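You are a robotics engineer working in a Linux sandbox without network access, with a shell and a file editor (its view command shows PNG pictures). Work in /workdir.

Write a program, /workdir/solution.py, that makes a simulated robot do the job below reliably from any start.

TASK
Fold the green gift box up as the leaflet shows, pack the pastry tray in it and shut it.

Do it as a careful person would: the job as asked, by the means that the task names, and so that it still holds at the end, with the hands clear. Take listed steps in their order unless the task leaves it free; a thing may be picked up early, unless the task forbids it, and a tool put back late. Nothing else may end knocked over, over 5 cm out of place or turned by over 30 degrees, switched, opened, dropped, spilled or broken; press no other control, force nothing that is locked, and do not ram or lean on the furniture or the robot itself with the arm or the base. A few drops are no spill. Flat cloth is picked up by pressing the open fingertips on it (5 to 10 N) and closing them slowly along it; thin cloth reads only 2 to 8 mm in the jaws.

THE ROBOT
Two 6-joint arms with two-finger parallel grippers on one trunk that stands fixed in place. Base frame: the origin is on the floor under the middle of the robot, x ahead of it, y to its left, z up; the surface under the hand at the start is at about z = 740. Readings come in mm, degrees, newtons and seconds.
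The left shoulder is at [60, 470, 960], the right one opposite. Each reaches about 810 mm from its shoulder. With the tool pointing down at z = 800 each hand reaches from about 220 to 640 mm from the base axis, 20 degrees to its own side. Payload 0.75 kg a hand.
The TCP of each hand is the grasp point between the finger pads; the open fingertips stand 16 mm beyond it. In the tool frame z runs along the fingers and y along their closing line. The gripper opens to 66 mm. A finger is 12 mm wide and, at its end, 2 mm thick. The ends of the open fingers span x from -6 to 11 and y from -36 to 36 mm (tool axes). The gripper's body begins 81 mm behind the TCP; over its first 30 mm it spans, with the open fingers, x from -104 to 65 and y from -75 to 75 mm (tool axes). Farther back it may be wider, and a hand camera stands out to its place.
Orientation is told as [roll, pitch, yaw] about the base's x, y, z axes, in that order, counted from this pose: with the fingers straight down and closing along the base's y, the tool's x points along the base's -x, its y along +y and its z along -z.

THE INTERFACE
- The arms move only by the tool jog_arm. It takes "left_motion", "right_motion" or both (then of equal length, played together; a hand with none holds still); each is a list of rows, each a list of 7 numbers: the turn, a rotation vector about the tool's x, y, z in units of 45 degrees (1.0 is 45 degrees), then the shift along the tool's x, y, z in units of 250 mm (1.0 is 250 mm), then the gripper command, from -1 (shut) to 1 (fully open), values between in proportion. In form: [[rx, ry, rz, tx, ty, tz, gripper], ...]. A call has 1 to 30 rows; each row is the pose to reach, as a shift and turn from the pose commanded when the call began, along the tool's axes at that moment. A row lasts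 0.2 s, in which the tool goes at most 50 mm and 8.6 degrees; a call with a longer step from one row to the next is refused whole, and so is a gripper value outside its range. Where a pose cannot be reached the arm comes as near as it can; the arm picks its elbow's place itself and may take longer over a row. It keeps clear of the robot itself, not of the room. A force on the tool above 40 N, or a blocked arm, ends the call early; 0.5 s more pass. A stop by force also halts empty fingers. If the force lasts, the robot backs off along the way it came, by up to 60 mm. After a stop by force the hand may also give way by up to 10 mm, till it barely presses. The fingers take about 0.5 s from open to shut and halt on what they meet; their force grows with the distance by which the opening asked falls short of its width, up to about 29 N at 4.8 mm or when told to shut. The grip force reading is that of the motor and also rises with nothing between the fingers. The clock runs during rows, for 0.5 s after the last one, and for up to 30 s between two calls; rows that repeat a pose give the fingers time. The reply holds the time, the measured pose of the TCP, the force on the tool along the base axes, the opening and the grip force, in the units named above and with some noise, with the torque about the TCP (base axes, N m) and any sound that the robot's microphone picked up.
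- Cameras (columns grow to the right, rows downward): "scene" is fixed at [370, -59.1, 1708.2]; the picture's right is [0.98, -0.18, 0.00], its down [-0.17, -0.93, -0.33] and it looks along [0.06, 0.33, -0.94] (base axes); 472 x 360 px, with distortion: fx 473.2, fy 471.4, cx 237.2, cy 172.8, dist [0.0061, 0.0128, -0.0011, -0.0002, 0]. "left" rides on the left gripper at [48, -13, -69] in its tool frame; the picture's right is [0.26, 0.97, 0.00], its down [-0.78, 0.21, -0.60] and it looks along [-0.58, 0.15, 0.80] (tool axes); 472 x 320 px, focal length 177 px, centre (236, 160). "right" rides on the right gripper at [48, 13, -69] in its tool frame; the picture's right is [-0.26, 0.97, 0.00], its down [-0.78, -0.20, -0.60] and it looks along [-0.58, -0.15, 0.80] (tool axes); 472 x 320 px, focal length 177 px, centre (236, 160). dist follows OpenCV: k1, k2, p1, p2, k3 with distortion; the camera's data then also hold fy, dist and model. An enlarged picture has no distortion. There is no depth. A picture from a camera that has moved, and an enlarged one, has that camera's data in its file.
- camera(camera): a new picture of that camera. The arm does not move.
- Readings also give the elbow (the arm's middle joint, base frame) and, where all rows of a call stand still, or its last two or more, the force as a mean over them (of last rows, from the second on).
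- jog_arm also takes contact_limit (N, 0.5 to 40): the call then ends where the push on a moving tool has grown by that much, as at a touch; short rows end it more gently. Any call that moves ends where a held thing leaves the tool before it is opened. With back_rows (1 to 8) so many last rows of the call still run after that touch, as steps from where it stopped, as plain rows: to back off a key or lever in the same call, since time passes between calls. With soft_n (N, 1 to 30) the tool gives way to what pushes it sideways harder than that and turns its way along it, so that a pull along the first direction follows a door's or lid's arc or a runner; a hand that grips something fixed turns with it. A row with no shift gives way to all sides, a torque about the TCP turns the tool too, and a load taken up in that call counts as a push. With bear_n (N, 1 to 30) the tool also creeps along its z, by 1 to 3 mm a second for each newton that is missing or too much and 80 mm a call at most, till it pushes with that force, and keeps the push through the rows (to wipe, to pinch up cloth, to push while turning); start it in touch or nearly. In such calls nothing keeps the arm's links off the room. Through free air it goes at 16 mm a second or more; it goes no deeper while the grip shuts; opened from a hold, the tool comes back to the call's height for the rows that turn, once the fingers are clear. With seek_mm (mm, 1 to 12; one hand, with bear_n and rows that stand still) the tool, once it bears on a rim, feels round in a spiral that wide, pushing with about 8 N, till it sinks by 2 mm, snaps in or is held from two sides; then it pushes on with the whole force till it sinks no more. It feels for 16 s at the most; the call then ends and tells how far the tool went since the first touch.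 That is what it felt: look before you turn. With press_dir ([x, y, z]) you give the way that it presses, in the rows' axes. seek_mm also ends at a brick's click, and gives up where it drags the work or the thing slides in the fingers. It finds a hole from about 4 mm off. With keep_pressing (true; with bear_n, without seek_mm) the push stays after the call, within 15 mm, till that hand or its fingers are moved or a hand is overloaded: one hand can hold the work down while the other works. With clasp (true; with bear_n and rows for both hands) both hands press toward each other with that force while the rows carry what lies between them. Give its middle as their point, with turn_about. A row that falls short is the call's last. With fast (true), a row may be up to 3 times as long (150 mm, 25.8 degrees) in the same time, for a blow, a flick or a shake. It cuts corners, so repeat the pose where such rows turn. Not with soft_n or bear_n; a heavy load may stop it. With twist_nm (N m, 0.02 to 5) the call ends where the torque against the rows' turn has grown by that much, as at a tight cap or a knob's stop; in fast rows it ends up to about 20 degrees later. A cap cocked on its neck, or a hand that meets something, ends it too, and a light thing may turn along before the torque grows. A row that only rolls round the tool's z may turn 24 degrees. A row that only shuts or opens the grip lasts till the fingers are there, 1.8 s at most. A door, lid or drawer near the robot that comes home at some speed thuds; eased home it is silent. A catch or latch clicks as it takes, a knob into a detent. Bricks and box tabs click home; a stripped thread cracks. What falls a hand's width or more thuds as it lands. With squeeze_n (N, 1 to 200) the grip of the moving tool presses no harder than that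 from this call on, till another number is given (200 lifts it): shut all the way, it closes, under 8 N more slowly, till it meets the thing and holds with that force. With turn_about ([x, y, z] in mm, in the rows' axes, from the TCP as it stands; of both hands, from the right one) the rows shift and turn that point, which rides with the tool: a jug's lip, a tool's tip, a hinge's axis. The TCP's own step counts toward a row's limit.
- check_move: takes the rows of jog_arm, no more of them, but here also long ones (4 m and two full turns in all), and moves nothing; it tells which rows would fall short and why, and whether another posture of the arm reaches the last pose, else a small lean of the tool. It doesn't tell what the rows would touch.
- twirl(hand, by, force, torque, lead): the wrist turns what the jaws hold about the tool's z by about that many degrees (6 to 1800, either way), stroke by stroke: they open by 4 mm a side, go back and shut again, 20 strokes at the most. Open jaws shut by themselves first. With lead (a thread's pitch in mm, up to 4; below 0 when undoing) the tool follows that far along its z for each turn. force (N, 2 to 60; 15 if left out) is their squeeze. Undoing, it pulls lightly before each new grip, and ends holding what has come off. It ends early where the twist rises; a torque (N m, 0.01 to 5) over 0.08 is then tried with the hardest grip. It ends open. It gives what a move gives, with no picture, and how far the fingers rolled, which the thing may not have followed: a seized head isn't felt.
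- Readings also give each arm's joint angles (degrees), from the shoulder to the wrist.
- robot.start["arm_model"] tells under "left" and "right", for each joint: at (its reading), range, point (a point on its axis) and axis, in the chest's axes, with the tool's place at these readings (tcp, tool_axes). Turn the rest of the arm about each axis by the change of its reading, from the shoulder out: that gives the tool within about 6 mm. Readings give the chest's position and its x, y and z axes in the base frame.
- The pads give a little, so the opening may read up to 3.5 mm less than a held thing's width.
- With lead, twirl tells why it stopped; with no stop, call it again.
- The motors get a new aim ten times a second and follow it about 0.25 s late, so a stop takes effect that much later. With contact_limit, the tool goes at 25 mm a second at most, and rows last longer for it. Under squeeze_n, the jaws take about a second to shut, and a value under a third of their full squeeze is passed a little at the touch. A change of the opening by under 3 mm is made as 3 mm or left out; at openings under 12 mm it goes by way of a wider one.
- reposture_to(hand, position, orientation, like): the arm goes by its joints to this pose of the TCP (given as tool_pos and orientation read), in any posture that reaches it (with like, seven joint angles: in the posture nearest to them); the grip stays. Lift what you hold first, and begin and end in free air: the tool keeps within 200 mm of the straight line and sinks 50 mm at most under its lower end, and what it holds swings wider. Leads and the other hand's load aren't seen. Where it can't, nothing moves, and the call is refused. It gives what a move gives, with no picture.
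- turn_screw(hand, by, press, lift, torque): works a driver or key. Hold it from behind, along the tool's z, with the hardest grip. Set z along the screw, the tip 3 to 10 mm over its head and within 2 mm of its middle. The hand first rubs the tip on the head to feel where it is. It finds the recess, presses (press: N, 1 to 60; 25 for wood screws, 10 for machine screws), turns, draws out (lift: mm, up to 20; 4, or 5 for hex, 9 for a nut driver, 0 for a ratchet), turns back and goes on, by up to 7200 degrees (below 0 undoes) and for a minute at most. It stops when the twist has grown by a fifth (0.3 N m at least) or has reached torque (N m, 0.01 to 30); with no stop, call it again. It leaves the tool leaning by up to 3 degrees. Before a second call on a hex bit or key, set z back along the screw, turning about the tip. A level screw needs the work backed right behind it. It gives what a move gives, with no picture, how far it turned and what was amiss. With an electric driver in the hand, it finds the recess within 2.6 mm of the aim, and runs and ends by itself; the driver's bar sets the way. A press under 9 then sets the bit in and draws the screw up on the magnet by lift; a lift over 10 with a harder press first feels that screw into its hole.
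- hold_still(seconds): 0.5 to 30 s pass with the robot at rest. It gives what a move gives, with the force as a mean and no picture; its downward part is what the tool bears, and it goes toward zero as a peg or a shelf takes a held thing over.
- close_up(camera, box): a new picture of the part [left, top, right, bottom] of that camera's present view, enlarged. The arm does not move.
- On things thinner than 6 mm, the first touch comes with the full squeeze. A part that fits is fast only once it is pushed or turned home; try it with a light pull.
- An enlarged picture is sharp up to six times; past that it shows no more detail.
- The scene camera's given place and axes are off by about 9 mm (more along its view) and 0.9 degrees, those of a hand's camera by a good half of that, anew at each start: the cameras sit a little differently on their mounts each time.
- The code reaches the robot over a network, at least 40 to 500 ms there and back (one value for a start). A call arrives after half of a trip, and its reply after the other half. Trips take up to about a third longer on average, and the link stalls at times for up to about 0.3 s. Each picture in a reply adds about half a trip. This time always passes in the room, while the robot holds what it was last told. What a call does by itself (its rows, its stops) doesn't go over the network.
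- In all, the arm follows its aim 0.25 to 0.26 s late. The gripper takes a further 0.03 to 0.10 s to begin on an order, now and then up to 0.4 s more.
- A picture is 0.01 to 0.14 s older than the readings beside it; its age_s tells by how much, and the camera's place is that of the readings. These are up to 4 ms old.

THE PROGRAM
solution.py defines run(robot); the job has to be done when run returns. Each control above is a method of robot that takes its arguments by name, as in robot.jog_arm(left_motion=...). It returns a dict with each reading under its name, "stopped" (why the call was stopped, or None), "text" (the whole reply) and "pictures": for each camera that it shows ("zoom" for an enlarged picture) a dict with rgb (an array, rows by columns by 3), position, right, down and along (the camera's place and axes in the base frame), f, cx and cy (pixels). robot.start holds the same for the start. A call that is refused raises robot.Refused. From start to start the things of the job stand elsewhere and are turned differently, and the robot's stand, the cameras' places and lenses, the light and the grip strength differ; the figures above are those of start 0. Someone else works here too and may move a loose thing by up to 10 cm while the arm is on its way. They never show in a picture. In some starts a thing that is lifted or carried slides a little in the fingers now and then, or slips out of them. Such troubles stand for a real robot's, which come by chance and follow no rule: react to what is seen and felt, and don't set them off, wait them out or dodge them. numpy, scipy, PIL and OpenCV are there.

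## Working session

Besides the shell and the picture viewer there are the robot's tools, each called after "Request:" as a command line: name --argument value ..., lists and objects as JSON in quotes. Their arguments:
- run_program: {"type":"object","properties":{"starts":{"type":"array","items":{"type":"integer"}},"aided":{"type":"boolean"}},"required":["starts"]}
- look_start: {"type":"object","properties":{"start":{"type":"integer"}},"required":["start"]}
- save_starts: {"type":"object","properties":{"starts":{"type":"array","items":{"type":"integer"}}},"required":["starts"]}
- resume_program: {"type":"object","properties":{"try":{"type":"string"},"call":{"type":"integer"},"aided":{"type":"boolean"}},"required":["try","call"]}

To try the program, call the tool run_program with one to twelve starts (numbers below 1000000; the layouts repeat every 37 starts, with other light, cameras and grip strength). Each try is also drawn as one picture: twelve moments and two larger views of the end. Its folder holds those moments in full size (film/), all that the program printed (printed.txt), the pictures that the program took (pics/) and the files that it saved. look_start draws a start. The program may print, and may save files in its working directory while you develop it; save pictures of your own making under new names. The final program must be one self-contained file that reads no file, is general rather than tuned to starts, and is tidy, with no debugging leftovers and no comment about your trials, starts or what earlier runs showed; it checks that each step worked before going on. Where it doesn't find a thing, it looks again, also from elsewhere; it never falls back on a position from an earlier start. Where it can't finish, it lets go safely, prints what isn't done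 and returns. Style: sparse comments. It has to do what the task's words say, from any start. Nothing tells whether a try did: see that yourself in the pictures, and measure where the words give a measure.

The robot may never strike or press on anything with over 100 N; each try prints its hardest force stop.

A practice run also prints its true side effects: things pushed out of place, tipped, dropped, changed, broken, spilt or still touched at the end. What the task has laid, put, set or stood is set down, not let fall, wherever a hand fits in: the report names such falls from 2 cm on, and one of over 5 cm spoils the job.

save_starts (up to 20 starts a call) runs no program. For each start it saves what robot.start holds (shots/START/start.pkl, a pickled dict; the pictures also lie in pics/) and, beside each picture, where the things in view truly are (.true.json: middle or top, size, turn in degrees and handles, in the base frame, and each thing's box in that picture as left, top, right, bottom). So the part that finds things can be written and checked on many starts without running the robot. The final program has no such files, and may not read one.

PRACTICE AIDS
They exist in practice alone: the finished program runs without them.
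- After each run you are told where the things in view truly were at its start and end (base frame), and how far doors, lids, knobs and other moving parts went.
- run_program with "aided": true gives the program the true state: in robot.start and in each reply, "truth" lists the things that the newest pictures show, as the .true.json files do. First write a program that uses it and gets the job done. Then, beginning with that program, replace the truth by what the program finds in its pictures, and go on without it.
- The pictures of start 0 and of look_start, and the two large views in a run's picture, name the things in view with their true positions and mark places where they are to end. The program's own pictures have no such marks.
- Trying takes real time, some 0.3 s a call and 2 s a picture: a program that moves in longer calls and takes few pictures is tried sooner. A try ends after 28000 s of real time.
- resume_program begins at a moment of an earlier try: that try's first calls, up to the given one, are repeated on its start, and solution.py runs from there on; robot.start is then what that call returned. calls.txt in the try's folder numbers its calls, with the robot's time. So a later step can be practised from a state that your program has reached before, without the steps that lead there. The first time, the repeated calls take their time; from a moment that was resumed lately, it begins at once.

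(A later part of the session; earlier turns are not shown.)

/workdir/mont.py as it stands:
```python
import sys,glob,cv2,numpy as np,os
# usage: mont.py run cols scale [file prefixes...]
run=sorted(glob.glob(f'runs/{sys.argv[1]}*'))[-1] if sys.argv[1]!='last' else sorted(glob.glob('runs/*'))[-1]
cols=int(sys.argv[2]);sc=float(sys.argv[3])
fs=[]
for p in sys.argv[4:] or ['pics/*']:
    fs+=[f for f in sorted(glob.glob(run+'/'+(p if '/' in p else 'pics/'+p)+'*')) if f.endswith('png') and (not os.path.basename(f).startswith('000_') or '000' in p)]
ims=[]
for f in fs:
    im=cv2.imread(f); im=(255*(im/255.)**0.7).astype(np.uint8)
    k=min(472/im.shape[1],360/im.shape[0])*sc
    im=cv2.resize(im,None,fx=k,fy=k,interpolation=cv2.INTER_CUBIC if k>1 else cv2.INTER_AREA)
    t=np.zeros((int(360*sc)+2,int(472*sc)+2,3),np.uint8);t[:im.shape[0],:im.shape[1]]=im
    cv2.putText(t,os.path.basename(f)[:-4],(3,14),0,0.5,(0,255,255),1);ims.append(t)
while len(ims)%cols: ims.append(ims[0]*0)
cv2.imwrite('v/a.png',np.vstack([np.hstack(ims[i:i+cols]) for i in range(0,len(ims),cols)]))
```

```bash
cd /workdir && cat src/see.py src/fing.py src/tray.py; ./lg 60; ls runs/016_start3 runs/016_start3/film runs/016_start3/pics
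```

```text
PIXEL = 0.5


class View:
    """A picture and its pinhole camera."""

    def __init__(self, picture):
        self.rgb = np.asarray(picture['rgb'], np.float32)
        self.p = np.array(picture['position'], float)
        self.R = Rotation.from_matrix(np.array([picture[k] for k in ('right', 'down', 'along')]).T).as_matrix()
        self.f = np.array([picture['f'], picture.get('fy', picture['f'])])
        self.c = np.array([picture['cx'], picture['cy']])
        red, green, _ = cv2.GaussianBlur(self.rgb, (0, 0), 0.6).transpose(2, 0, 1)
        pale = (red > 0.6 * np.percentile(red, 98)) & (red > 0.85 * green) & (red < 1.5 * green)
        if pale.mean() > 0.02:
            red = red * np.median(green[pale] / red[pale]) * 1.1
        self.tint, self.light = green - red, green + red
        self.green = self.tint / (self.light + 12)
        self.size = np.array(self.tint.shape[::-1])

    def project(self, points, pose=None):
        p, R = pose or (self.p, self.R)
        local = (np.asarray(points) - p) @ R
        return self.c + self.f * local[..., :2] / np.maximum(local[..., 2:], 5)

    def on_plane(self, pixels, z):
        rays = (np.asarray(pixels, float) - self.c) / self.f @ self.R.T[:2] + self.R[:, 2]
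        return self.p + rays * (z - self.p[2]) / rays[..., 2:]

    def sample(self, image, pixels):
        pixels = np.asarray(pixels, np.float32) - PIXEL
        return cv2.remap(image, pixels[..., 0], pixels[..., 1], cv2.INTER_LINEAR, borderMode=cv2.BORDER_REPLICATE)

    def holds(self, pixels, margin=3):
        return ((pixels > margin) & (pixels < self.size - margin)).all(-1)

    def edges(self, pixels, normals, reach):
        """How far along each normal the green card gives way to the lighter table, and where it does at all."""
        steps = np.arange(-reach - 4, reach + 4.1, 0.5)
        line = pixels[:, None] + steps[:, None] * normals[:, None]
        green, tint, light = (self.sample(image, line) for image in (self.green, self.tint, self.light))
        inner, outer = slice(0, -12), slice(12, None)
        drop = tint[:, 4:-8] - tint[:, 8:-4]
        fine = (green[:, inner] > 0.12) & (green[:, outer] < 0.06) & (light[:, outer] > 1.1 * light[:, inner])
        fine &= self.holds(line[:, inner], 1) & self.holds(line[:, outer], 1)
        score = np.where(fine, drop, 0) / (1 + (steps[6:-6] / reach) ** 2)
        best = score.argmax(1)
        rows = np.arange(len(pixels))[:, None]
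        window = tint[rows, best[:, None] + np.arange(13)]
        share = np.clip((window - window[:, -1:]) / np.maximum(window[:, :1] - window[:, -1:], 1), 0, 1)
        return steps[best] + 0.5 * (share.sum(1) - 0.5), score.max(1) > 0


def make_samples(spacing=4):
    samples = []
    for index, (_, _, _, outline) in enumerate(PANELS.values()):
        for a, b in zip(outline, np.roll(outline, -1, 0)):
            count = max(1, round(np.linalg.norm(b - a) / spacing))
            samples += [(index, *(a + (b - a) * (k + 0.5) / count), *unit(b - a)) for k in range(count)]
    samples = np.array(samples)
    return samples[:, 0].astype(int), samples[:, 1:4], samples[:, 4:]


OWNER, RIM, RUN = make_samples()


def rim_points(frames, eye):
    """The rim samples and their directions, on the face of each panel that the eye sees."""
    R, t = (np.array(part)[OWNER] for part in zip(*frames.values()))
    points = np.einsum('nij,nj->ni', R, RIM) + t
    face = np.clip(8 * (R[:, :, 2] * (eye - points)).sum(1) / np.linalg.norm(eye - points, axis=1), -1, 1)
    return points + CARD / 2 * face[:, None] * R[:, :, 2], np.einsum('nij,nj->ni', R, RUN)


def silhouette(view, frames, pose=None):
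    mask = np.zeros(view.tint.shape, np.uint8)
    eye, axes = pose or (view.p, view.R)
    for name, (R, t) in frames.items():
        corners = PANELS[name][3] @ R.T + t
        corners += CARD / 2 * R[:, 2] * np.sign(R[:, 2] @ (eye - corners[0]))
        depth = (corners - eye) @ axes[:, 2] - 8
        kept = []
        for a, b, da, db in zip(corners, np.roll(corners, -1, 0), depth, np.roll(depth, -1)):
            kept += [a] * int(da > 0) + [a + (b - a) * da / (da - db or 1)] * int(da * db < 0)
        if kept:
            cv2.fillPoly(mask, [np.round((view.project(kept, pose) - PIXEL) * 16).astype(np.int32)], 1, shift=4)
    return mask


def outline(view, frames, pose=None):
    """Indices, pixels and outward normals of the rim samples that lie on the silhouette."""
    eye, axes = pose or (view.p, view.R)
    points, runs = rim_points(frames, eye)
    pixels = view.project(points, pose)
    normals = (view.project(points + 0.1 * runs, pose) - pixels) @ [[0, 1], [-1, 0]]
    normals /= np.linalg.norm(normals, axis=1, keepdims=True) + 1e-9
    mask = silhouette(view, frames, pose)
    near, far = (view.sample(mask, pixels[:, None] + np.array([k, 2 * k])[:, None] * normals[:, None]) for k in (1.8, -1.8))
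    normals[near[:, 0] > far[:, 0]] *= -1
    keep = (near[:, 0] != far[:, 0]) & (np.minimum(near[:, 1], far[:, 1]) == 0) & view.holds(pixels)
    keep &= (points - eye) @ axes[:, 2] > 20
    return np.flatnonzero(keep), pixels[keep], normals[keep]


def fit_edges(views, scene, x, spread, reaches):
    """Fit x so that scene(x), which gives the panel frames and a pose for each view, meets the seen edges."""
    x0, x, spread = np.array(x, float), np.array(x, float), np.array(spread, float)
    for reach in reaches:
        frames, poses = scene(x)
        found = []
        for view, pose in zip(views, poses):
            index, pixels, normals = outline(view, frames, pose)
            gap, seen = view.edges(pixels, normals, reach) if len(index) else (np.zeros(0), np.zeros(0, bool))
            found.append((index[seen], (pixels + gap[:, None] * normals)[seen], normals[seen]))

        def misses(x):
            frames, poses = scene(x)
            return np.concatenate([((view.project(rim_points(frames, pose[0])[0][index], pose) - pixels) * normals).sum(1)
                                   for view, pose, (index, pixels, normals) in zip(views, poses, found)])

        miss = misses(x)
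        J = np.array([(misses(x + 0.01 * d) - miss) / 0.01 for d in np.diag(spread)]).T
        step, noise = np.zeros(len(x)), max(0.5, reach / 5)
        for scale in (3 * noise, 1.5 * noise, noise, noise):
            weight = 1 / (1 + ((miss + J @ step) / scale) ** 2) ** 2 / (3 * noise) ** 2
            info = J.T @ (weight[:, None] * J) + np.eye(len(x))
            step = -np.linalg.solve(info, J.T @ (weight * miss) + (x - x0) / spread)
        x = x + step * spread
    return x, int((np.abs(miss + J @ step) < 1.2).sum()), info / np.outer(spread, spread)
MOUNT = {side: (np.array([48.5, -13.0 * s, -69.0]),
                Rotation.from_matrix(np.array([[0.256 * s, 0.967, 0], [-0.7755, 0.205 * s, -0.597],
                                               [-0.577, 0.153 * s, 0.802]]).T).as_matrix())
         for side, s in SIDES.items()}
FINGER = np.array([[14.5, 6.0, 0.0], [8.4, 0.0, 16.4], [-1.8, 0.0, 16.4], [-8.5, 0.0, 0.0]])


def finger_points(width, sign):
    return (FINGER + [0, width / 2, 0]) * [1, sign, 1]


def finger_corners(view, hand, width, sign):
    """Pixels of the two corners of one fingertip in its own hand's camera, or None."""
    guess = view.project(finger_points(width, sign), MOUNT[hand])
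    shade = np.log(cv2.GaussianBlur(view.rgb[..., 1], (0, 0), 0.6) + 10)
    share = np.linspace(0.15, 0.85, 12)[:, None]
    sides = []
    for a, b in zip(guess, guess[1:]):
        normal = unit(b - a) @ [[0, 1], [-1, 0]] * sign
        sides.append((a + share * (b - a), normal))
    shifts = np.mgrid[-24:25, -24:25].reshape(2, -1).T[:, None]
    contrast = sum(np.minimum(view.sample(shade, shifts + points + 3 * normal)
                              - view.sample(shade, shifts + points - 3 * normal), 0.8).mean(1) for points, normal in sides)
    if contrast.max() < 1.2:
        return None
    lines, steps = [], np.arange(-5, 5.1, 0.25)
    for points, normal in sides:
        points = points + shifts[contrast.argmax()]
        for _ in range(2):
            profile = view.sample(view.rgb[..., 1], points[:, None] + steps[:, None] * normal)
            low, high = profile[:, :5].mean(1, keepdims=True), profile[:, -5:].mean(1, keepdims=True)
            gap = 5.125 - 0.25 * np.clip((profile - low) / np.maximum(high - low, 1), 0, 1).sum(1)
            index = np.arange(len(gap)) - 5.5
            slope = np.median((gap[6:] - gap[:6]) / 6)
            points = points + (np.median(gap - slope * index) + slope * index)[:, None] * normal
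        lines.append(np.cross([*points[0], 1], [*points[-1], 1]))
    corners = np.array([np.cross(a, b) for a, b in zip(lines, lines[1:])])
    return corners[:, :2] / corners[:, 2:]
TRAY = np.array([130.0, 55.0, 28.0])


def tray_pattern(yaw, cell):
    """The tray from above: five pale crescents on a dark ground, with some table round it."""
    steps = np.arange(-round(76 / cell), round(76 / cell) + 1) * cell
    a, b, _ = (np.dstack([*np.meshgrid(steps, steps, indexing='ij'), 0 * np.outer(steps, steps)]) @ turn(UP, yaw)).transpose(2, 0, 1)
    soft = lambda depth: np.clip(0.5 + depth / max(cell, 2.5), 0, 1)
    dark = soft(64 - np.abs(a)) * soft(26.5 - np.abs(b))
    for middle in 23.2 * np.arange(-2, 3):
        dark -= soft(7.5 - 0.007 * b ** 2 - np.abs(a - middle - 8.5 + 0.017 * b ** 2)) * soft(23.5 - np.abs(b))
    mask = ((np.abs(a) < 72) & (np.abs(b) < 35)).astype(np.float32)
    return (mask * (cv2.GaussianBlur(dark, (0, 0), 10 / cell) - dark)).astype(np.float32), mask


def match_tray(view, low, high, yaws, cell, height):
    x, y = np.meshgrid(*(np.arange(a - 78, b + 78, cell) for a, b in zip(low, high)), indexing='ij')
    pixels = view.project(np.dstack([x, y, np.full_like(x, height)]))
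    blur = 0.35 * cell * view.f[0] / np.linalg.norm(view.p - [x.mean(), y.mean(), height])
    shade = np.log(view.sample(cv2.GaussianBlur(view.light, (0, 0), blur), pixels) + 15).astype(np.float32)
    known = view.holds(pixels, 0) & (view.sample(view.green, pixels) < 0.1)
    known &= shade > np.log(0.22 * np.percentile(view.light, 85) + 15)
    known = cv2.erode(known.astype(np.float32), np.ones((3, 3)))
    smooth = lambda image: cv2.GaussianBlur(image, (0, 0), 10 / cell)
    shade = (shade - smooth(shade * known) / (smooth(known) + 1e-4)) * known
    best = 0, None
    for yaw in yaws:
        pattern, mask = tray_pattern(yaw, cell)
        total = lambda image, shape: cv2.matchTemplate(image, shape, cv2.TM_CCORR)
        n, s, p = total(known, mask) + 1e-3, total(shade, mask), total(known, pattern)
        score = (total(shade, pattern) - s * p / n) / np.sqrt(
            (np.abs(total(shade ** 2, mask) - s * s / n) + 0.002 * n) * (np.abs(total(known, pattern ** 2) - p * p / n) + 1))
        score *= np.sqrt(np.clip(n / mask.sum(), 0, 1))
        i, j = np.unravel_index(score.argmax(), score.shape)
        if score[i, j] > best[0]:
            best = score[i, j], np.array([x[i + len(mask) // 2, 0], y[0, j + len(mask) // 2], yaw])
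    return best


def find_tray(view, low, high, height=TABLE + 14):
    """Middle and heading of the tray within these x and y bounds, or None."""
    score, place = match_tray(view, low, high, range(0, 360, 10), 3.0, height)
    if score < 0.3:
        return None
    score, place = match_tray(view, place[:2] - 5, place[:2] + 5, place[2] + np.arange(-8, 8.1, 1), 1.0, height)
    out('   tray', place, score)
    return place if score > 0.45 else None
== runs/003_start1
== runs/004_start1
== runs/005_start1
== runs/006_start1
  5.0 above l tip[352.9 286.9 759.5] err[ 1.9 -0.1 -0.5] F[-3.8  1.2  4.8] w0 r tip[419.5 104.7 766.7] err[-1.5  2.7  6.7] F[0.7 0.6 3. ] w0 | box 421,142,741 y0 t0 
  6.7 z12 l tip[352.2 286.8 752.6] err[ 1.2 -0.2  0.6] F[-4.1  0.9  3.4] w0 r tip[420.3 105.1 757.3] err[-0.7  3.1  5.3] F[-12.7 -15.5   3.2] w0 | box 421,142,741 y0 t0 
  7.9 z8 l tip[352.7 286.6 748.3] err[ 1.7 -0.4  0.3] F[-4.6  0.5  3.9] w0 r tip[422.7 107.  754.1] err[1.7 5.  6.1] F[5.4 7.2 0.1] w0 | box 421,142,741 y0 t0 
  9.1 z4 l tip[352.6 286.7 744. ] err[ 1.6 -0.3 -0. ] F[-3.5  1.2  5.4] w0 r tip[423.5 107.3 753.2] err[2.5 5.3 9.2] F[-1.1 -2.1  3.5] w0 | box 421,142,741 y0 t0 
 10.3 z0 l tip[352.3 286.6 740.7] err[ 1.3 -0.4  0.7] F[-4.9  1.4  4.6] w0 r tip[423.6 106.8 748.8] err[2.6 4.8 8.8] F[3.6 3.7 2.4] w0 | box 421,142,741 y0 t0 
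 11.4 z-4 l tip[352.3 286.7 737. ] err[ 1.3 -0.3  1. ] F[-3.7  1.5  4.9] w0 r tip[422.5 106.9 746.1] err[ 1.5  4.9 10.1] F[2.1 3.8 1.7] w0 | box 421,142,741 y0 t0 
 12.6 z-8 l tip[352.5 286.5 736.3] err[ 1.5 -0.5  4.3] F[-9.4  6.1 17.1] w0 r tip[421.4 105.4 740.5] err[0.4 3.4 8.5] F[-7.3 -8.9  4.2] w0 | box 421,142,741 y0 t0 
 13.6 z-12 l tip[352.6 286.5 736.1] err[ 1.6 -0.5  8.1] F[-12.6   9.6  25.4] w0 r tip[422.4 107.  740.2] err[ 1.4  5.  12.2] F[-11.4 -13.8   6.4] w0 | box 422,144,741 y0 t0 
 15.1 light l tip[352.4 286.5 736.5] err[ 1.4 -0.5  3.4] F[ 3.3  1.1 -1.4] w0 | box 422,144,741 y0 t0 
 16.3 v140 l tip[352.6 286.3 736.5] err[1.6 4.3 3.4] F[-6.8  7.3  5.3] w0 | box 422,144,741 y0 t0 
 17.5 v135 l tip[355.1 278.2 736.8] err[4.1 1.2 3.7] F[-4.2  2.2  2. ] w0 | box 422,144,741 y1 t0 
 18.7 v130 l tip[356.5 275.3 736.5] err[5.5 3.3 3.4] F[-4.2  4.3  6.9] w0 | box 425,142,741 y1 t0 
 19.9 v125 l tip[357.3 271.  736.5] err[6.3 4.  3.4] F[-4.9  6.7  9.9] w0 | box 428,139,741 y2 t0 
 21.1 v120 l tip[358.1 265.5 736.2] err[7.1 3.5 3.1] F[-6.2  7.  11.3] w0 | box 432,135,741 y3 t0 
 22.3 v115 l tip[358.1 261.1 736.2] err[7.1 4.1 3.1] F[-5.1  6.9 10.5] w0 | box 434,131,741 y4 t0 
 23.6 up0 l tip[356.1 259.9 736.7] err[5.1 2.9 0.5] F[ 4.9  3.1 -6.7] w0 | box 435,131,741 y5 t0 
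 24.6 up3 l tip[352.7 258.2 739.1] err[ 1.7  1.2 -0.1] F[ 3.8  0.5 -6.9] w0 | box 434,131,741 y5 t0 
 25.6 up6 l tip[350.7 256.8 742.2] err[-0.3 -0.2  0.1] F[ 4.8  0.  -6.5] w0 | box 434,131,741 y5 t0 
 26.8 up10 l tip[350.1 257.1 745.5] err[-0.9  0.1 -0.6] F[ 3.6 -1.3 -6.7] w0 | box 434,131,741 y5 t0 
 28.1 up15 l tip[349.4 257.1 751. ] err[-1.6  0.1 -0.2] F[ 3.9 -0.8 -7.5] w0 | box 434,131,741 y5 t0 
 29.3 up20 l tip[349.8 256.8 756.7] err[-1.2 -0.2  0.6] F[ 5. -1. -7.] w0 | box 434,131,741 y5 t0 
== runs/007_start1
  5.3 above l tip[338.9 287.  758.8] err[ 1.9 -0.  -1.2] F[-4.4  0.7  4.7] w0 r tip[391.3 134.5 767.2] err[0.3 2.5 7.2] F[ -9.7 -15.3   3.2] w0 | box 421,142,741 y0 t0 
  7.1 hold r tip[390.6 134.5 740.5] err[-0.4  2.5  8.5] F[ -9.2 -13.4   5.8] w0 | box 421,143,741 y0 t0 
  8.3 hold r tip[393.  139.1 740. ] err[ 2.   7.1 18. ] F[ -9.8 -14.1  10.2] w0 | box 423,146,741 y0 t0 
 11.2 down lean40 l tip[341.1 291.5 736.6] err[2.1 0.5 1.6] F[-4.6  3.2  9.7] w0 r tip[393.2 139.3 740. ] err[ 2.2  7.3 18. ] F[ -7.5 -11.6   9.3] w0 | box 423,147,741 y0 t0 
 13.4 in l tip[346.1 273.1 736.4] err[7.1 7.1 1.4] F[-4.3  8.7  7.1] w0 r tip[398.4 137.  740. ] err[ 7.4  5.  18. ] F[ -6.9 -14.   11.3] w0 | box 428,144,741 y5 t0 
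< truncated lines 246-338 >
...3] err[ 1.1 -0.   1.7] F[-4.2  4.9  2.6] w60 | box 430,160,741 y0 t0 LFe=61
 63.0 low10 l tip[342.  251.4 752.8] err[-1.  -0.2 -0.3] F[ 0.8 -2.   3.8] w60 | box 430,160,741 y0 t0 LFe=5
 65.0 rel l tip[344.8 200.  777.7] err[ 1.8 -1.1  1. ] F[-4.3  4.9  2.1] w60 | box 430,160,741 y0 t0 LFe=34
 67.8 outside l tip[345.1 250.8 755. ] err[ 2.1 -0.9  1.9] F[-5.   4.3  2.3] w60 | box 430,160,741 y0 t0 LFe=34
 69.4 top90 l tip[343.4 219.4 779.9] err[0.4 1.3 0.7] F[-5.3  6.1  1.4] w60 | box 430,160,741 y0 t0 LFe=86
 70.8 rel l tip[341.  247.5 757.4] err[-2.  -0.7 -0.8] F[ 0.5 -0.6  4.2] w60 | box 430,160,741 y0 t0 LFe=52
 73.1 top172 l tip[344.2 185.5 754.2] err[ 1.2 -1.1  1.4] F[-5.2  5.6  4.8] w60 | box 430,160,741 y0 t0 LFe=168
 75.3 rel l tip[342.7 248.5 758. ] err[-0.3  0.7 -1.3] F[ 1.2 -2.2  4. ] w60 | box 430,160,741 y0 t0 LFe=86
 77.5 top185 l tip[344.6 184.7 752.1] err[ 1.6 -1.6  7.7] F[-9.2 10.  21.2] w61 | box 430,160,741 y0 t0 LFe=172
 79.7 rel l tip[342.4 247.3 760.6] err[-0.6  0.1 -0.1] F[-0.3  0.2  2.6] w60 | box 430,160,741 y0 t0 LFe=91
 83.1 stand l tip[392.5 345.1 746.1] err[-1.5 -0.   2.9] F[-3.8  1.1 15.9] w60 r tip[364.5 130.9 743.9] err[13.6  5.  18.9] F[ 1.4 -2.3  6.7] w56 | box 430,160,741 y0 t0 LFe=91
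 84.9 push l tip[392.6 345.2 746. ] err[-1.4  0.1  2.8] F[-3.5  0.4 15.4] w60 r tip[365.5 143.8 743.6] err[14.6  1.9 18.6] F[ -8.2 -17.5  10.1] w56 | box 431,170,741 y-1 t0 LFe=91
 86.3 up0 l tip[394.2 344.8 747. ] err[0.2 3.6 0.8] F[-2.7  4.3 -2. ] w60 | box 431,170,741 y-1 t0 LFe=91
 87.5 up4 l tip[395.  344.7 749.7] err[ 1.   5.9 -0.5] F[-0.9  3.4 -6.9] w60 | box 431,170,741 y-1 t0 Lo=1 LFe=91
 88.7 up8 l tip[395.1 344.6 751.9] err[ 1.1  8.2 -2.3] F[-1.1  5.7 -5.8] w61 | box 431,170,741 y-1 t0 Li=0 Lt=1 Lo=2 LFe=91
 90.1 up14 l tip[395.7 343.7 758.4] err[ 1.7 10.9 -1.8] F[-1.   6.8 -5.7] w61 | box 431,170,741 y-1 t0 Li=3 Lt=3 Lo=2 LFe=91
 91.5 up20 l tip[396.2 342.3 764.6] err[ 2.2 13.2 -1.6] F[-1.5  8.7 -4.3] w61 | box 431,170,741 y-1 t0 Li=6 Lt=6 Lo=2 LFe=91
 93.1 up28 l tip[397.5 337.9 773.2] err[ 3.5 13.6 -1. ] F[-1.7  8.2 -3.8] w61 | box 432,169,741 y-1 t0 Li=14 Lt=14 LFe=91
 94.8 up36 l tip[395.4 319.7 782.3] err[1.4 0.1 0.1] F[-1.4  0.3 -5.3] w60 | box 432,170,741 y-1 t0 Lt=0 Lo=1 LFe=91
 96.9 off l tip[391.5 353.4 781.6] err[-2.5  0.2 -0.7] F[ 2.  -1.7 -4.4] w60 | box 432,170,741 y-1 t0 Lt=0 Lo=1 LFe=91
== runs/013_start3
  8.6 n0 l tip[325.7 164.9 807.5] err[0.5 0.7 0.3] F[ 1.  -1.3  3.6] w66 | box 316,35,741 y-5 t0 
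 12.0 n1 l tip[457.4 146.2 829. ] err[-0.5 -2.7  2.7] F[ 1.9 -1.1  3.1] w66 | box 316,35,741 y-5 t0 
 14.9 n2 l tip[364.9   1.7 836.4] err[ 0.5 -1.1  3.6] F[ 0.7 -1.8  3.3] w40 | box 316,35,741 y-5 t0 
 18.2 n3 l tip[378.6  35.8 849.5] err[-1.9 -1.6 -0.7] F[-0.6 -1.4  2.4] w20 | box 316,35,741 y-5 t0 
 21.2 n4 l tip[303.  129.2 847.6] err[1.8 0.8 0.1] F[ 1.3 -1.4  2.5] w66 | box 316,35,741 y-5 t0 
 24.2 n5 l tip[439.  126.7 849.5] err[ 0.8 -0.   1.6] F[ 1.  -0.4  2.6] w66 | box 316,35,741 y-5 t0 
 27.1 n6 l tip[380.2 176.4 841.7] err[ 1.1 -0.1  0.6] F[ 1.3 -1.4  4. ] w40 | box 316,35,741 y-5 t0 
 29.8 n7 l tip[278.1  22.3 807.5] err[-0.9 -1.5  1.8] F[-0.5 -0.7  3.1] w20 | box 316,35,741 y-5 t0 
 32.9 n8 l tip[459.7 159.2 847.1] err[-0.4 -1.7  0.8] F[-0.5 -1.2  3.5] w66 | box 316,35,741 y-5 t0 
 36.2 n9 l tip[385.9 139.5 825.5] err[-1.4 -2.   0.8] F[ 1.  -1.9  3. ] w66 | box 316,35,741 y-5 t0 
 39.3 n10 l tip[297.8 211.3 842.2] err[-0.4 -0.9 -1.4] F[ 0.5 -2.   3.7] w40 | box 316,35,741 y-5 t0 
 42.6 n11 l tip[340.2  95.4 786.4] err[ 4.1 -0.5  2.1] F[-1.9  1.6  3.3] w20 | box 316,35,741 y-5 t0 
 46.0 n12 l tip[333.4 159.2 785.6] err[1.3 1.6 0.5] F[ 0.4 -0.9  3.7] w66 | box 316,35,741 y-5 t0 
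 48.8 n13 l tip[281.9  29.8 826.9] err[-0.9  1.4 -1.1] F[-2.9  3.3  2.8] w66 | box 316,35,741 y-5 t0 
 51.9 n14 l tip[437.9 151.2 833.3] err[1.  0.5 2.1] F[0.5 0.4 3.8] w40 | box 316,35,741 y-5 t0 
 55.7 n15 l tip[390.8 121.9 788.3] err[ 2.1 -1.   2.8] F[-1.3  1.1  3.2] w20 | box 316,35,741 y-5 t0 
 61.9 n0 r tip[398.2 -71.  798.5] err[1.4 0.3 2.4] F[0.  0.1 3.1] w66 | box 316,35,741 y-5 t0 
 65.1 n1 r tip[316.1 -36.9 829.8] err[1.9 0.1 2.2] F[0.3 0.8 3.5] w66 | box 316,35,741 y-5 t0 
 68.4 n2 r tip[268.3  85.  803.3] err[-1.4  2.6  3.4] F[-7.7 -9.8  3.7] w40 | box 316,35,741 y-5 t0 
 72.1 n3 r tip[315.1 -45.  845.9] err[ 2.  -1.7 -1.5] F[2.5 3.7 1.7] w20 | box 316,35,741 y-5 t0 
 74.6 n4 r tip[298.3  11.3 829.2] err[-0.5  1.1  2.7] F[-0.3  1.8  3.4] w66 | box 316,35,741 y-5 t0 
 78.1 n5 r tip[ 400.7 -104.4  812.6] err[-0.5  0.5  1. ] F[1.6 0.4 2.9] w66 | box 316,35,741 y-5 t0 
 82.3 n6 r tip[358.8 -59.  814.6] err[ 2.7 -0.6  0.8] F[1.4 0.6 3.3] w40 | box 316,35,741 y-5 t0 
 85.5 n7 r tip[342.8  10.3 863.4] err[ 2.6 -0.4  2.5] F[0.1 0.3 2.5] w20 | box 316,35,741 y-5 t0 
 88.6 n8 r tip[400.2 -13.  810. ] err[ 1.1 -2.4 -6.3] F[ 1.8  4.1 -1.4] w66 | box 316,35,741 y-5 t0 
 91.4 n9 r tip[307.7   2.5 822.5] err[-3.   1.4 -3.2] F[2.8 5.  2.6] w66 | box 316,35,741 y-5 t0 
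 94.0 n10 r tip[ 375.  -127.   784.8] err[2.7 0.2 1.7] F[ 0.2 -0.1  2.9] w40 | box 316,35,741 y-5 t0 
 96.6 n11 r tip[ 443.6 -125.6  852.5] err[ 1.  -3.2 -2.8] F[-2.2 -1.8  1.2] w20 | box 316,35,741 y-5 t0 
 99.3 n12 r tip[442.9  -3.9 807.5] err[-0.3  1.8  3.3] F[1.3 1.6 3.6] w66 | box 316,35,741 y-5 t0 
102.0 n13 r tip[420.  -64.8 815. ] err[-2.3  2.3 -1.7] F[3.6 2.9 2. ] w66 | box 316,35,741 y-5 t0 
104.8 n14 r tip[ 326.6 -133.5  860. ] err[ 2.  -1.8 -0.3] F[0.3 1.5 3. ] w40 | box 316,35,741 y-5 t0 
108.0 n15 r tip[419.8 -25.  801.8] err[-1.7  0.5  0.8] F[-9.4 -6.7  3.6] w20 | box 316,35,741 y-5 t0 
== runs/014_start3
~~~~~~^^
  File "solution.py", line 714, in look_round
    self.survey([((400, 250, 340), 0), ((270, 290, 270), 75)])
    ~~~~~~~~~~~^^^^^^^^^^^^^^^^^^^^^^^^^^^^^^^^^^^^^^^^^^^^^^^
  File "solution.py", line 725, in survey
    if not self.eyes.survey(self.box, list(goals)):
           ~~~~~~~~~~~~~~~~^^^^^^^^^^^^^^^^^^^^^^^
  File "solution.py", line 603, in survey
    view = self.hand(arm)
  File "solution.py", line 583, in hand
    view = View(self.rig.take(self.robot.camera(camera=arm.name))['pictures'][arm.name])
                ~~~~~~~~~~~~~^^^^^^^^^^^^^^^^^^^^^^^^^^^^^^^^^^^^
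  File "solution.py", line 473, in take
    arm.read(reply)
    ~~~~~~~~^^^^^^^
  File "solution.py", line 361, in read
    self.told = np.array(reply[self.name + '_tool_pos'], float), from_rpy(reply[self.name + '_orientation'])
                         ~~~~~^^^^^^^^^^^^^^^^^^^^^^^^^
KeyError: 'left_tool_pos'

== runs/015_start3
  6.0 survey l[ 38.  139.5 147.2] e[1.8 0.1 0.5] F[-7  4  0] w66 r[  65.9 -180.   156.7] e[1.4 0.3 1. ] F[-5 -6  1] w66 | box 316,35,741 y-5 t0 tray 406,-260,754 y-105 t0 
     n 3 4 misfit 1.4318636761419217 [-0.3 -0.5  0.6  2.8 -0.2  1.  -0.9  0.5 -0.  -3.4 -0.9 -6.9  0.1 -0.1  0. ] [ -0.8  -0.3   0.1   0.5   2.   -2.1   0.2  -1.    0.    1.1  -0.3 -10.   -0.3   0.1   0.3] [ 3.5  2.9 -1.9  0.3 -0.2 -0.5]
 10.4 survey l[ -5.5 143.7  90.9] e[-0.7 -0.3 -1.5] F[ 1 -1  3] w66 r[  17.2 -185.8  107.2] e[-1.4 -0.8 -0.2] F[ 4  4 -2] w66 | box 316,35,741 y-5 t0 tray 406,-260,754 y-105 t0 
     n 6 8 misfit 1.3968695634985082 [-0.6 -0.3  0.3  3.   0.2  0.4 -1.   0.5 -0.4 -3.5 -1.2 -6.7 -0.1 -0.1  0.1] [-0.8 -0.2  0.2  1.1  2.1 -2.2  0.5 -1.4 -0.6  2.   0.4 -9.8 -0.1 -0.3  0.6] [ 2.8  4.8 -1.8  0.3 -0.2 -1. ]
   tray [ 399. -264.  254.] 0.7850948
   tray [ 399. -264.  255.] 0.84831035
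 19.8 above tray r[ 115.5 -288.7   43.2] e[ 1.2 -1.2  0.2] F[ 1 -2  2] w66 | box 316,35,741 y-5 t0 tray 406,-260,754 y-105 t0 
 21.1 at tray r[ 114.8 -289.4    9. ] e[ 0.6 -1.8  1. ] F[1 0 4] w66 | box 316,35,741 y-5 t0 tray 406,-260,754 y-105 t0 
 23.7 gripped r[ 112.7 -290.3    8.1] e[-1.5 -2.8  0.1] F[-3 -3  3] w55 | box 316,35,741 y-5 t0 tray 404,-260,754 y-106 t0 
 25.1 lifted r[ 115.4 -288.8   52.4] e[ 1.2 -1.3 -0.6] F[ 1  0 -6] w55 | box 316,35,741 y-5 t0 tray 407,-259,798 y-106 t0 
 27.9 set down r[ 200.9 -347.8    7.9] e[ 0.1 -1.7  1.4] F[0 0 3] w55 | box 316,35,741 y-5 t0 tray 486,-324,754 y-90 t0 
 31.0 blank | box 316,35,741 y-5 t0 tray 486,-324,754 y-90 t0  | est 311.2,32.4 y-5.1 
 36.2 pressed l[-1.4  0.1  3.7] e[-1.4  0.1  1.1] F[-3  5 11] w57 | box 316,35,741 y-5 t0 tray 486,-324,754 y-90 t0 
 41.0 slid l[ 26.2 -32.7   3.8] e[-5.3 -3.   1.2] F[-10  11   7] w57 | box 337,22,741 y-2 t0 tray 486,-324,754 y-90 t0 
 46.0 blank | box 337,23,741 y-2 t0 tray 486,-324,754 y-90 t0  | est 332.1,19.6 y-1.8 
 51.2 pressed l[-1.9 -0.1  3.8] e[-1.9 -0.1  1.2] F[-1  1  9] w57 | box 337,23,741 y-2 t0 tray 486,-324,754 y-90 t0 
 55.8 slid l[  6.5 -20.7   3.6] e[-2.1 -1.4  1. ] F[-1  2  7] w57 | box 346,13,741 y1 t0 tray 486,-324,754 y-90 t0 
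 61.3 blank | box 346,13,741 y1 t0 tray 486,-324,754 y-90 t0  | est 340.8,10.0 y0.4 
 66.5 pressed l[-1.2 -1.1  3.8] e[-1.2 -1.1  1.2] F[-1  2  9] w57 | box 346,13,741 y1 t0 tray 486,-324,754 y-90 t0 
 70.9 slid l[ -5.5 -13.    3.8] e[-4.7 -3.   1.2] F[-7 11  7] w57 | box 350,12,741 y1 t0 tray 486,-324,754 y-90 t0 
 76.4 blank | box 350,12,742 y1 t0 tray 486,-324,754 y-90 t0  | est 344.9,9.1 y0.6 
 81.6 pressed l[-1.7 -1.3  3.8] e[-1.7 -1.3  1.2] F[ 2 -3 10] w57 | box 350,12,741 y1 t0 tray 486,-324,754 y-90 t0 
 86.0 slid l[-5.2 -8.6  3.7] e[-0.1  0.5  1.1] F[-3  8 10] w57 | box 352,7,741 y2 t0 tray 486,-324,754 y-90 t0 
Traceback (most recent call last):
  File "solution.py", line 932, in run
    script(job)
    ~~~~~~^^^^^
  File "solution.py", line 943, in script
    job.lay_out()
    ~~~~~~~~~~~^^
  File "solution.py", line 873, in lay_out
    raise Failed('the blank could not be laid out')
<run_path>.Failed: the blank could not be laid out

== runs/016_start3
  6.1 survey l[ 38.1 138.1 146.9] e[ 1.9 -1.4  0.2] F[-6  4 -1] w66 r[  66.  -179.9  157.2] e[1.5 0.2 1.7] F[-5 -5  0] w66 | box 316,35,741 y-5 t0 tray 406,-260,754 y-105 t0 
     n 3 4 misfit 1.4205519853616242 [-0.3 -0.5  0.6  2.8 -0.2  1.  -0.9  0.5 -0.  -3.4 -0.9 -6.9  0.1 -0.1  0. ] [-0.8 -0.3  0.1  0.6  1.9 -2.1  0.2 -1.   0.   1.1 -0.3 -9.9 -0.3  0.1  0.3] [ 3.5  2.8 -1.8  0.2 -0.2 -0.6]
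 10.5 survey l[ -4.8 144.4  91.1] e[-0.   0.4 -1.2] F[3 0 3] w66 r[  18.8 -186.7  107.1] e[ 0.  -1.7 -0.4] F[ 5  5 -3] w66 | box 316,35,741 y-5 t0 tray 406,-260,754 y-105 t0 
     n 6 8 misfit 1.385518238838536 [-0.6 -0.4  0.3  2.9  0.2  0.4 -1.   0.4 -0.4 -3.5 -1.2 -6.7 -0.1 -0.1  0.1] [-0.8 -0.2  0.2  1.1  2.1 -2.2  0.5 -1.3 -0.6  2.   0.4 -9.7 -0.1 -0.3  0.6] [ 2.8  4.8 -1.8  0.3 -0.2 -1. ]
   tray [ 399. -264.  254.] 0.7846773
   tray [ 399. -264.  255.] 0.84373087
 20.0 above tray r[ 114.7 -289.6   42.1] e[ 0.3 -1.9 -0.9] F[-3 -2  3] w66 | box 316,35,741 y-5 t0 tray 406,-260,754 y-105 t0 
 21.4 at tray r[ 115.1 -289.3    8.8] e[ 0.7 -1.6  0.8] F[2 0 2] w66 | box 316,35,741 y-5 t0 tray 406,-260,754 y-105 t0 
 23.9 gripped r[ 115.  -288.4    7.9] e[ 0.6 -0.7 -0.1] F[2 1 5] w55 | box 316,35,741 y-5 t0 tray 406,-260,754 y-105 t0 
 25.3 lifted r[ 115.2 -288.2   51.5] e[ 0.8 -0.6 -1.5] F[ 1  0 -7] w55 | box 316,35,741 y-5 t0 tray 406,-259,797 y-105 t0 
 28.2 set down r[ 201.1 -347.7    8. ] e[ 0.2 -1.5  1.5] F[0 1 3] w55 | box 316,35,741 y-5 t0 tray 486,-326,754 y-90 t0 
 34.7 blank | box 316,35,741 y-5 t0 tray 486,-326,754 y-90 t0  | est 311.2,32.4 y-5.1 
 39.9 pressed l[56.3 62.5  3.9] e[-1.8 -0.9  1.3] F[1 0 8] w0 r[-60.2 -64.3   4.4] e[-2.2 -0.9  1.8] F[0 0 5] w0 | box 316,35,741 y-5 t0 tray 486,-326,754 y-90 t0 
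 43.5 slid l[-17.9  28.3   4.1] e[5.9 4.7 1.5] F[-3 10  8] w0 r[112.8 -79.4   5.6] e[-0.   1.4  3. ] F[-7 -7  3] w0 | box 280,4,741 y8 t0 tray 486,-326,754 y-90 t0 
 48.4 blank | box 279,2,742 y8 t0 tray 486,-326,754 y-90 t0  | est 273.8,-0.4 y8.0 
 52.9 pressed l[64.1 58.7  4.3] e[-0.8  2.2  1.7] F[-3  3  3] w0 r[-62.8 -54.6  12.8] e[ 2.1  1.8 10.2] F[ 0 -1  4] w0 | box 279,2,741 y8 t0 tray 486,-326,754 y-90 t0 
 56.7 slid l[33.8 61.8  6.9] e[2.2 0.2 4.3] F[-2  9  3] w0 r[127.5 -77.8  15.7] e[ 2.1  4.8 13.1] F[-9 -5  2] w0 | box 277,3,741 y8 t0 tray 486,-326,754 y-90 t0 
 61.3 blank | box 277,3,741 y8 t0 tray 486,-326,754 y-90 t0  | est 272.3,0.3 y8.3 
 66.3 pressed l[64.7 56.2  5.5] e[-0.3 -0.   2.9] F[-1  2  3] w0 r[-63.  -53.9  13. ] e[ 2.   2.3 10.4] F[-1 -1  3] w0 | box 277,3,741 y8 t0 tray 486,-326,754 y-90 t0 
 70.1 slid l[35.9 60.2  6. ] e[ 2.3 -0.4  3.4] F[-3  8  3] w0 r[127.3 -80.1  16.4] e[ 1.4  4.4 13.8] F[-9 -6  3] w0 | box 276,3,742 y9 t0 tray 486,-326,754 y-90 t0 
 74.7 blank | box 276,3,742 y9 t0 tray 486,-326,754 y-90 t0  | est 271.4,0.5 y8.6 
 79.6 pressed l[65.  55.3  5. ] e[-0.2 -0.8  2.4] F[-1  0  2] w0 r[-63.  -53.1  12.9] e[ 2.2  3.  10.3] F[1 0 3] w0 | box 276,3,742 y9 t0 tray 486,-326,754 y-90 t0 
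 83.4 slid l[36.6 59.7  6.6] e[ 1.8 -0.4  4. ] F[-2  8  2] w0 r[128.  -80.1  15.9] e[ 1.7  5.3 13.3] F[-8 -5  2] w0 | box 274,5,742 y9 t0 tray 486,-326,754 y-90 t0 
 88.0 blank | box 274,5,742 y9 t0 tray 486,-326,754 y-90 t0  | est 269.1,2.5 y9.0 
 92.9 pressed l[64.9 55.1  5.9] e[-0.5 -0.7  3.3] F[0 0 2] w0 r[-63.3 -52.8  13.2] e[ 2.1  3.  10.6] F[1 0 3] w0 | box 274,5,742 y9 t0 tray 486,-326,754 y-90 t0 
 96.8 slid l[40.1 57.2  6.5] e[ 2.5 -0.5  3.9] F[-1  8  2] w0 r[128.9 -85.2  15.6] e[ 1.7  3.8 13. ] F[-7 -4  3] w0 | box 273,6,742 y9 t0 tray 486,-326,754 y-90 t0 
101.4 blank | box 273,6,742 y9 t0 tray 486,-326,754 y-90 t0  | est 267.9,3.1 y9.3 
106.3 pressed l[66.5 54.   7. ] e[ 0.9 -1.7  4.4] F[ 0 -2  3] w0 r[-63.1 -52.7  12.9] e[ 2.5  3.  10.3] F[1 1 4] w0 | box 273,6,742 y9 t0 tray 486,-326,754 y-90 t0 
110.2 slid l[41.5 57.   5.6] e[2.4 0.1 3. ] F[-3  8  3] w0 r[129.6 -85.8  15.7] e[ 1.8  4.7 13.1] F[-8 -6  4] w0 | box 272,8,741 y10 t0 tray 486,-326,754 y-90 t0 
Traceback (most recent call last):
  File "solution.py", line 925, in run
    script(job)
    ~~~~~~^^^^^
  File "solution.py", line 936, in script
    job.lay_out()
    ~~~~~~~~~~~^^
  File "solution.py", line 866, in lay_out
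    raise Failed('the blank could not be laid out')
<run_path>.Failed: the blank could not be laid out

runs/016_start3:
calls.txt
film
film.png
log.pkl
log.txt
pics
printed.txt
solution.py

runs/016_start3/film:
00_0s.png
01_11s.png
02_20s.png
03_25s.png
04_35s.png
05_45s.png
06_57s.png
07_70s.png
08_83s.png
09_88s.png
10_101s.png
11_115s.png

runs/016_start3/pics:
000_left.json
000_left.png
000_right.json
000_right.png
000_scene.json
000_scene.png
003_scene.json
003_scene.png
005_zoom.json
005_zoom.png
006_left.json
006_left.png
007_right.json
007_right.png
010_zoom.json
010_zoom.png
011_left.json
011_left.png
012_right.json
012_right.png
014_scene.json
014_scene.png
016_right.json
016_right.png
029_scene.json
029_scene.png
030_zoom.json
030_zoom.png
038_scene.json
038_scene.png
039_zoom.json
039_zoom.png
046_scene.json
046_scene.png
047_zoom.json
047_zoom.png
054_scene.json
054_scene.png
055_zoom.json
055_zoom.png
062_scene.json
062_scene.png
063_zoom.json
063_zoom.png
070_scene.json
070_scene.png
071_zoom.json
071_zoom.pngcat: runs/003_start1/log.txt: No such file or directory
cat: runs/004_start1/log.txt: No such file or directory
cat: runs/005_start1/log.txt: No such file or directory
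```

View /workdir/runs/016_start3/film.png

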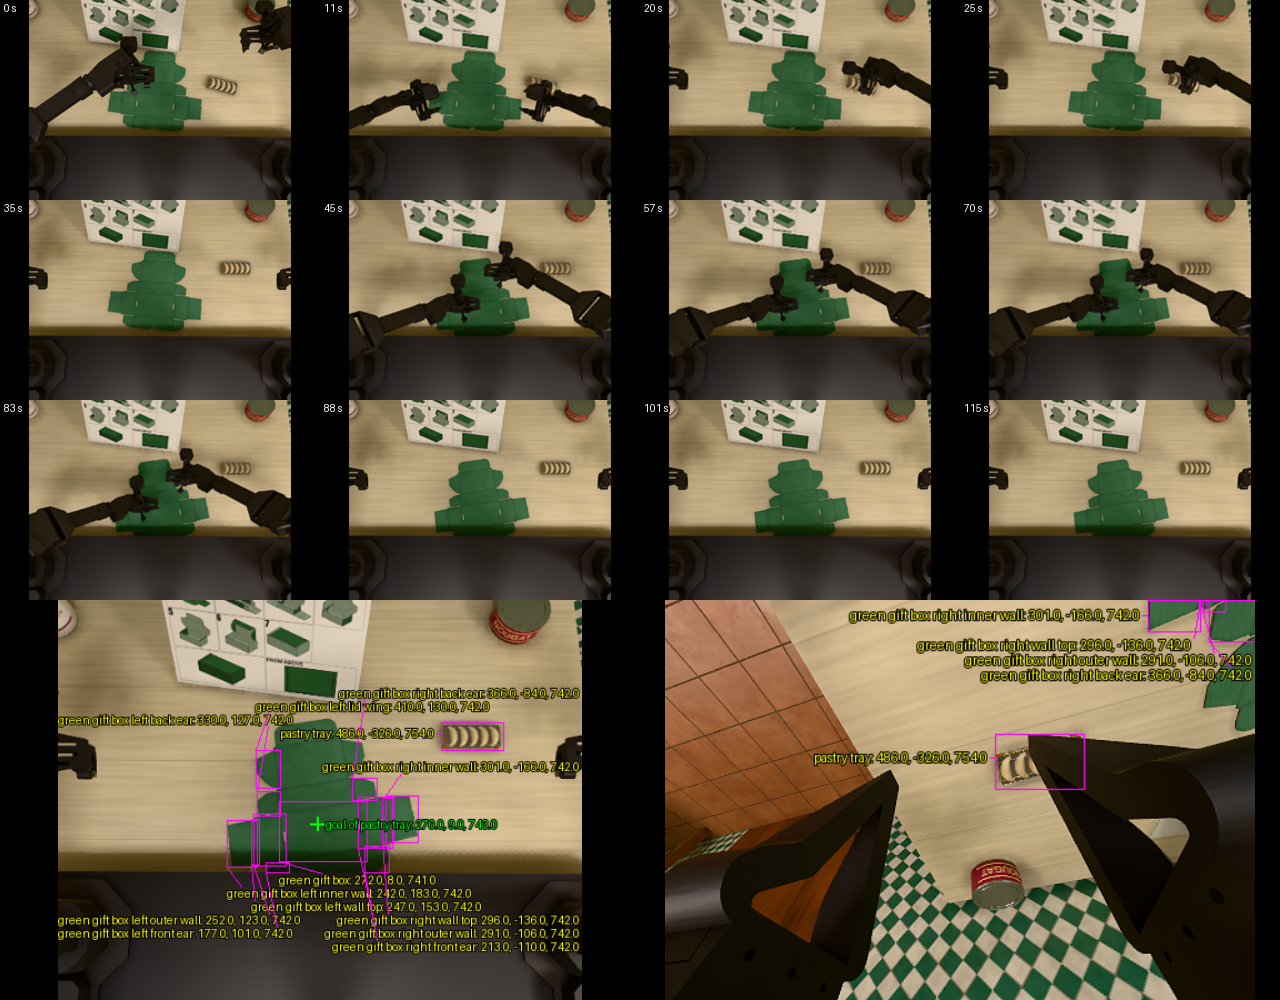

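```bash
cd /workdir && sed -i 's/tail -${1:-1}/tail -${1:-1}/' lg && python3 mont.py 016 2 1.3 006_left 007_right 011_left 012_right
```

```text
(no output)
```

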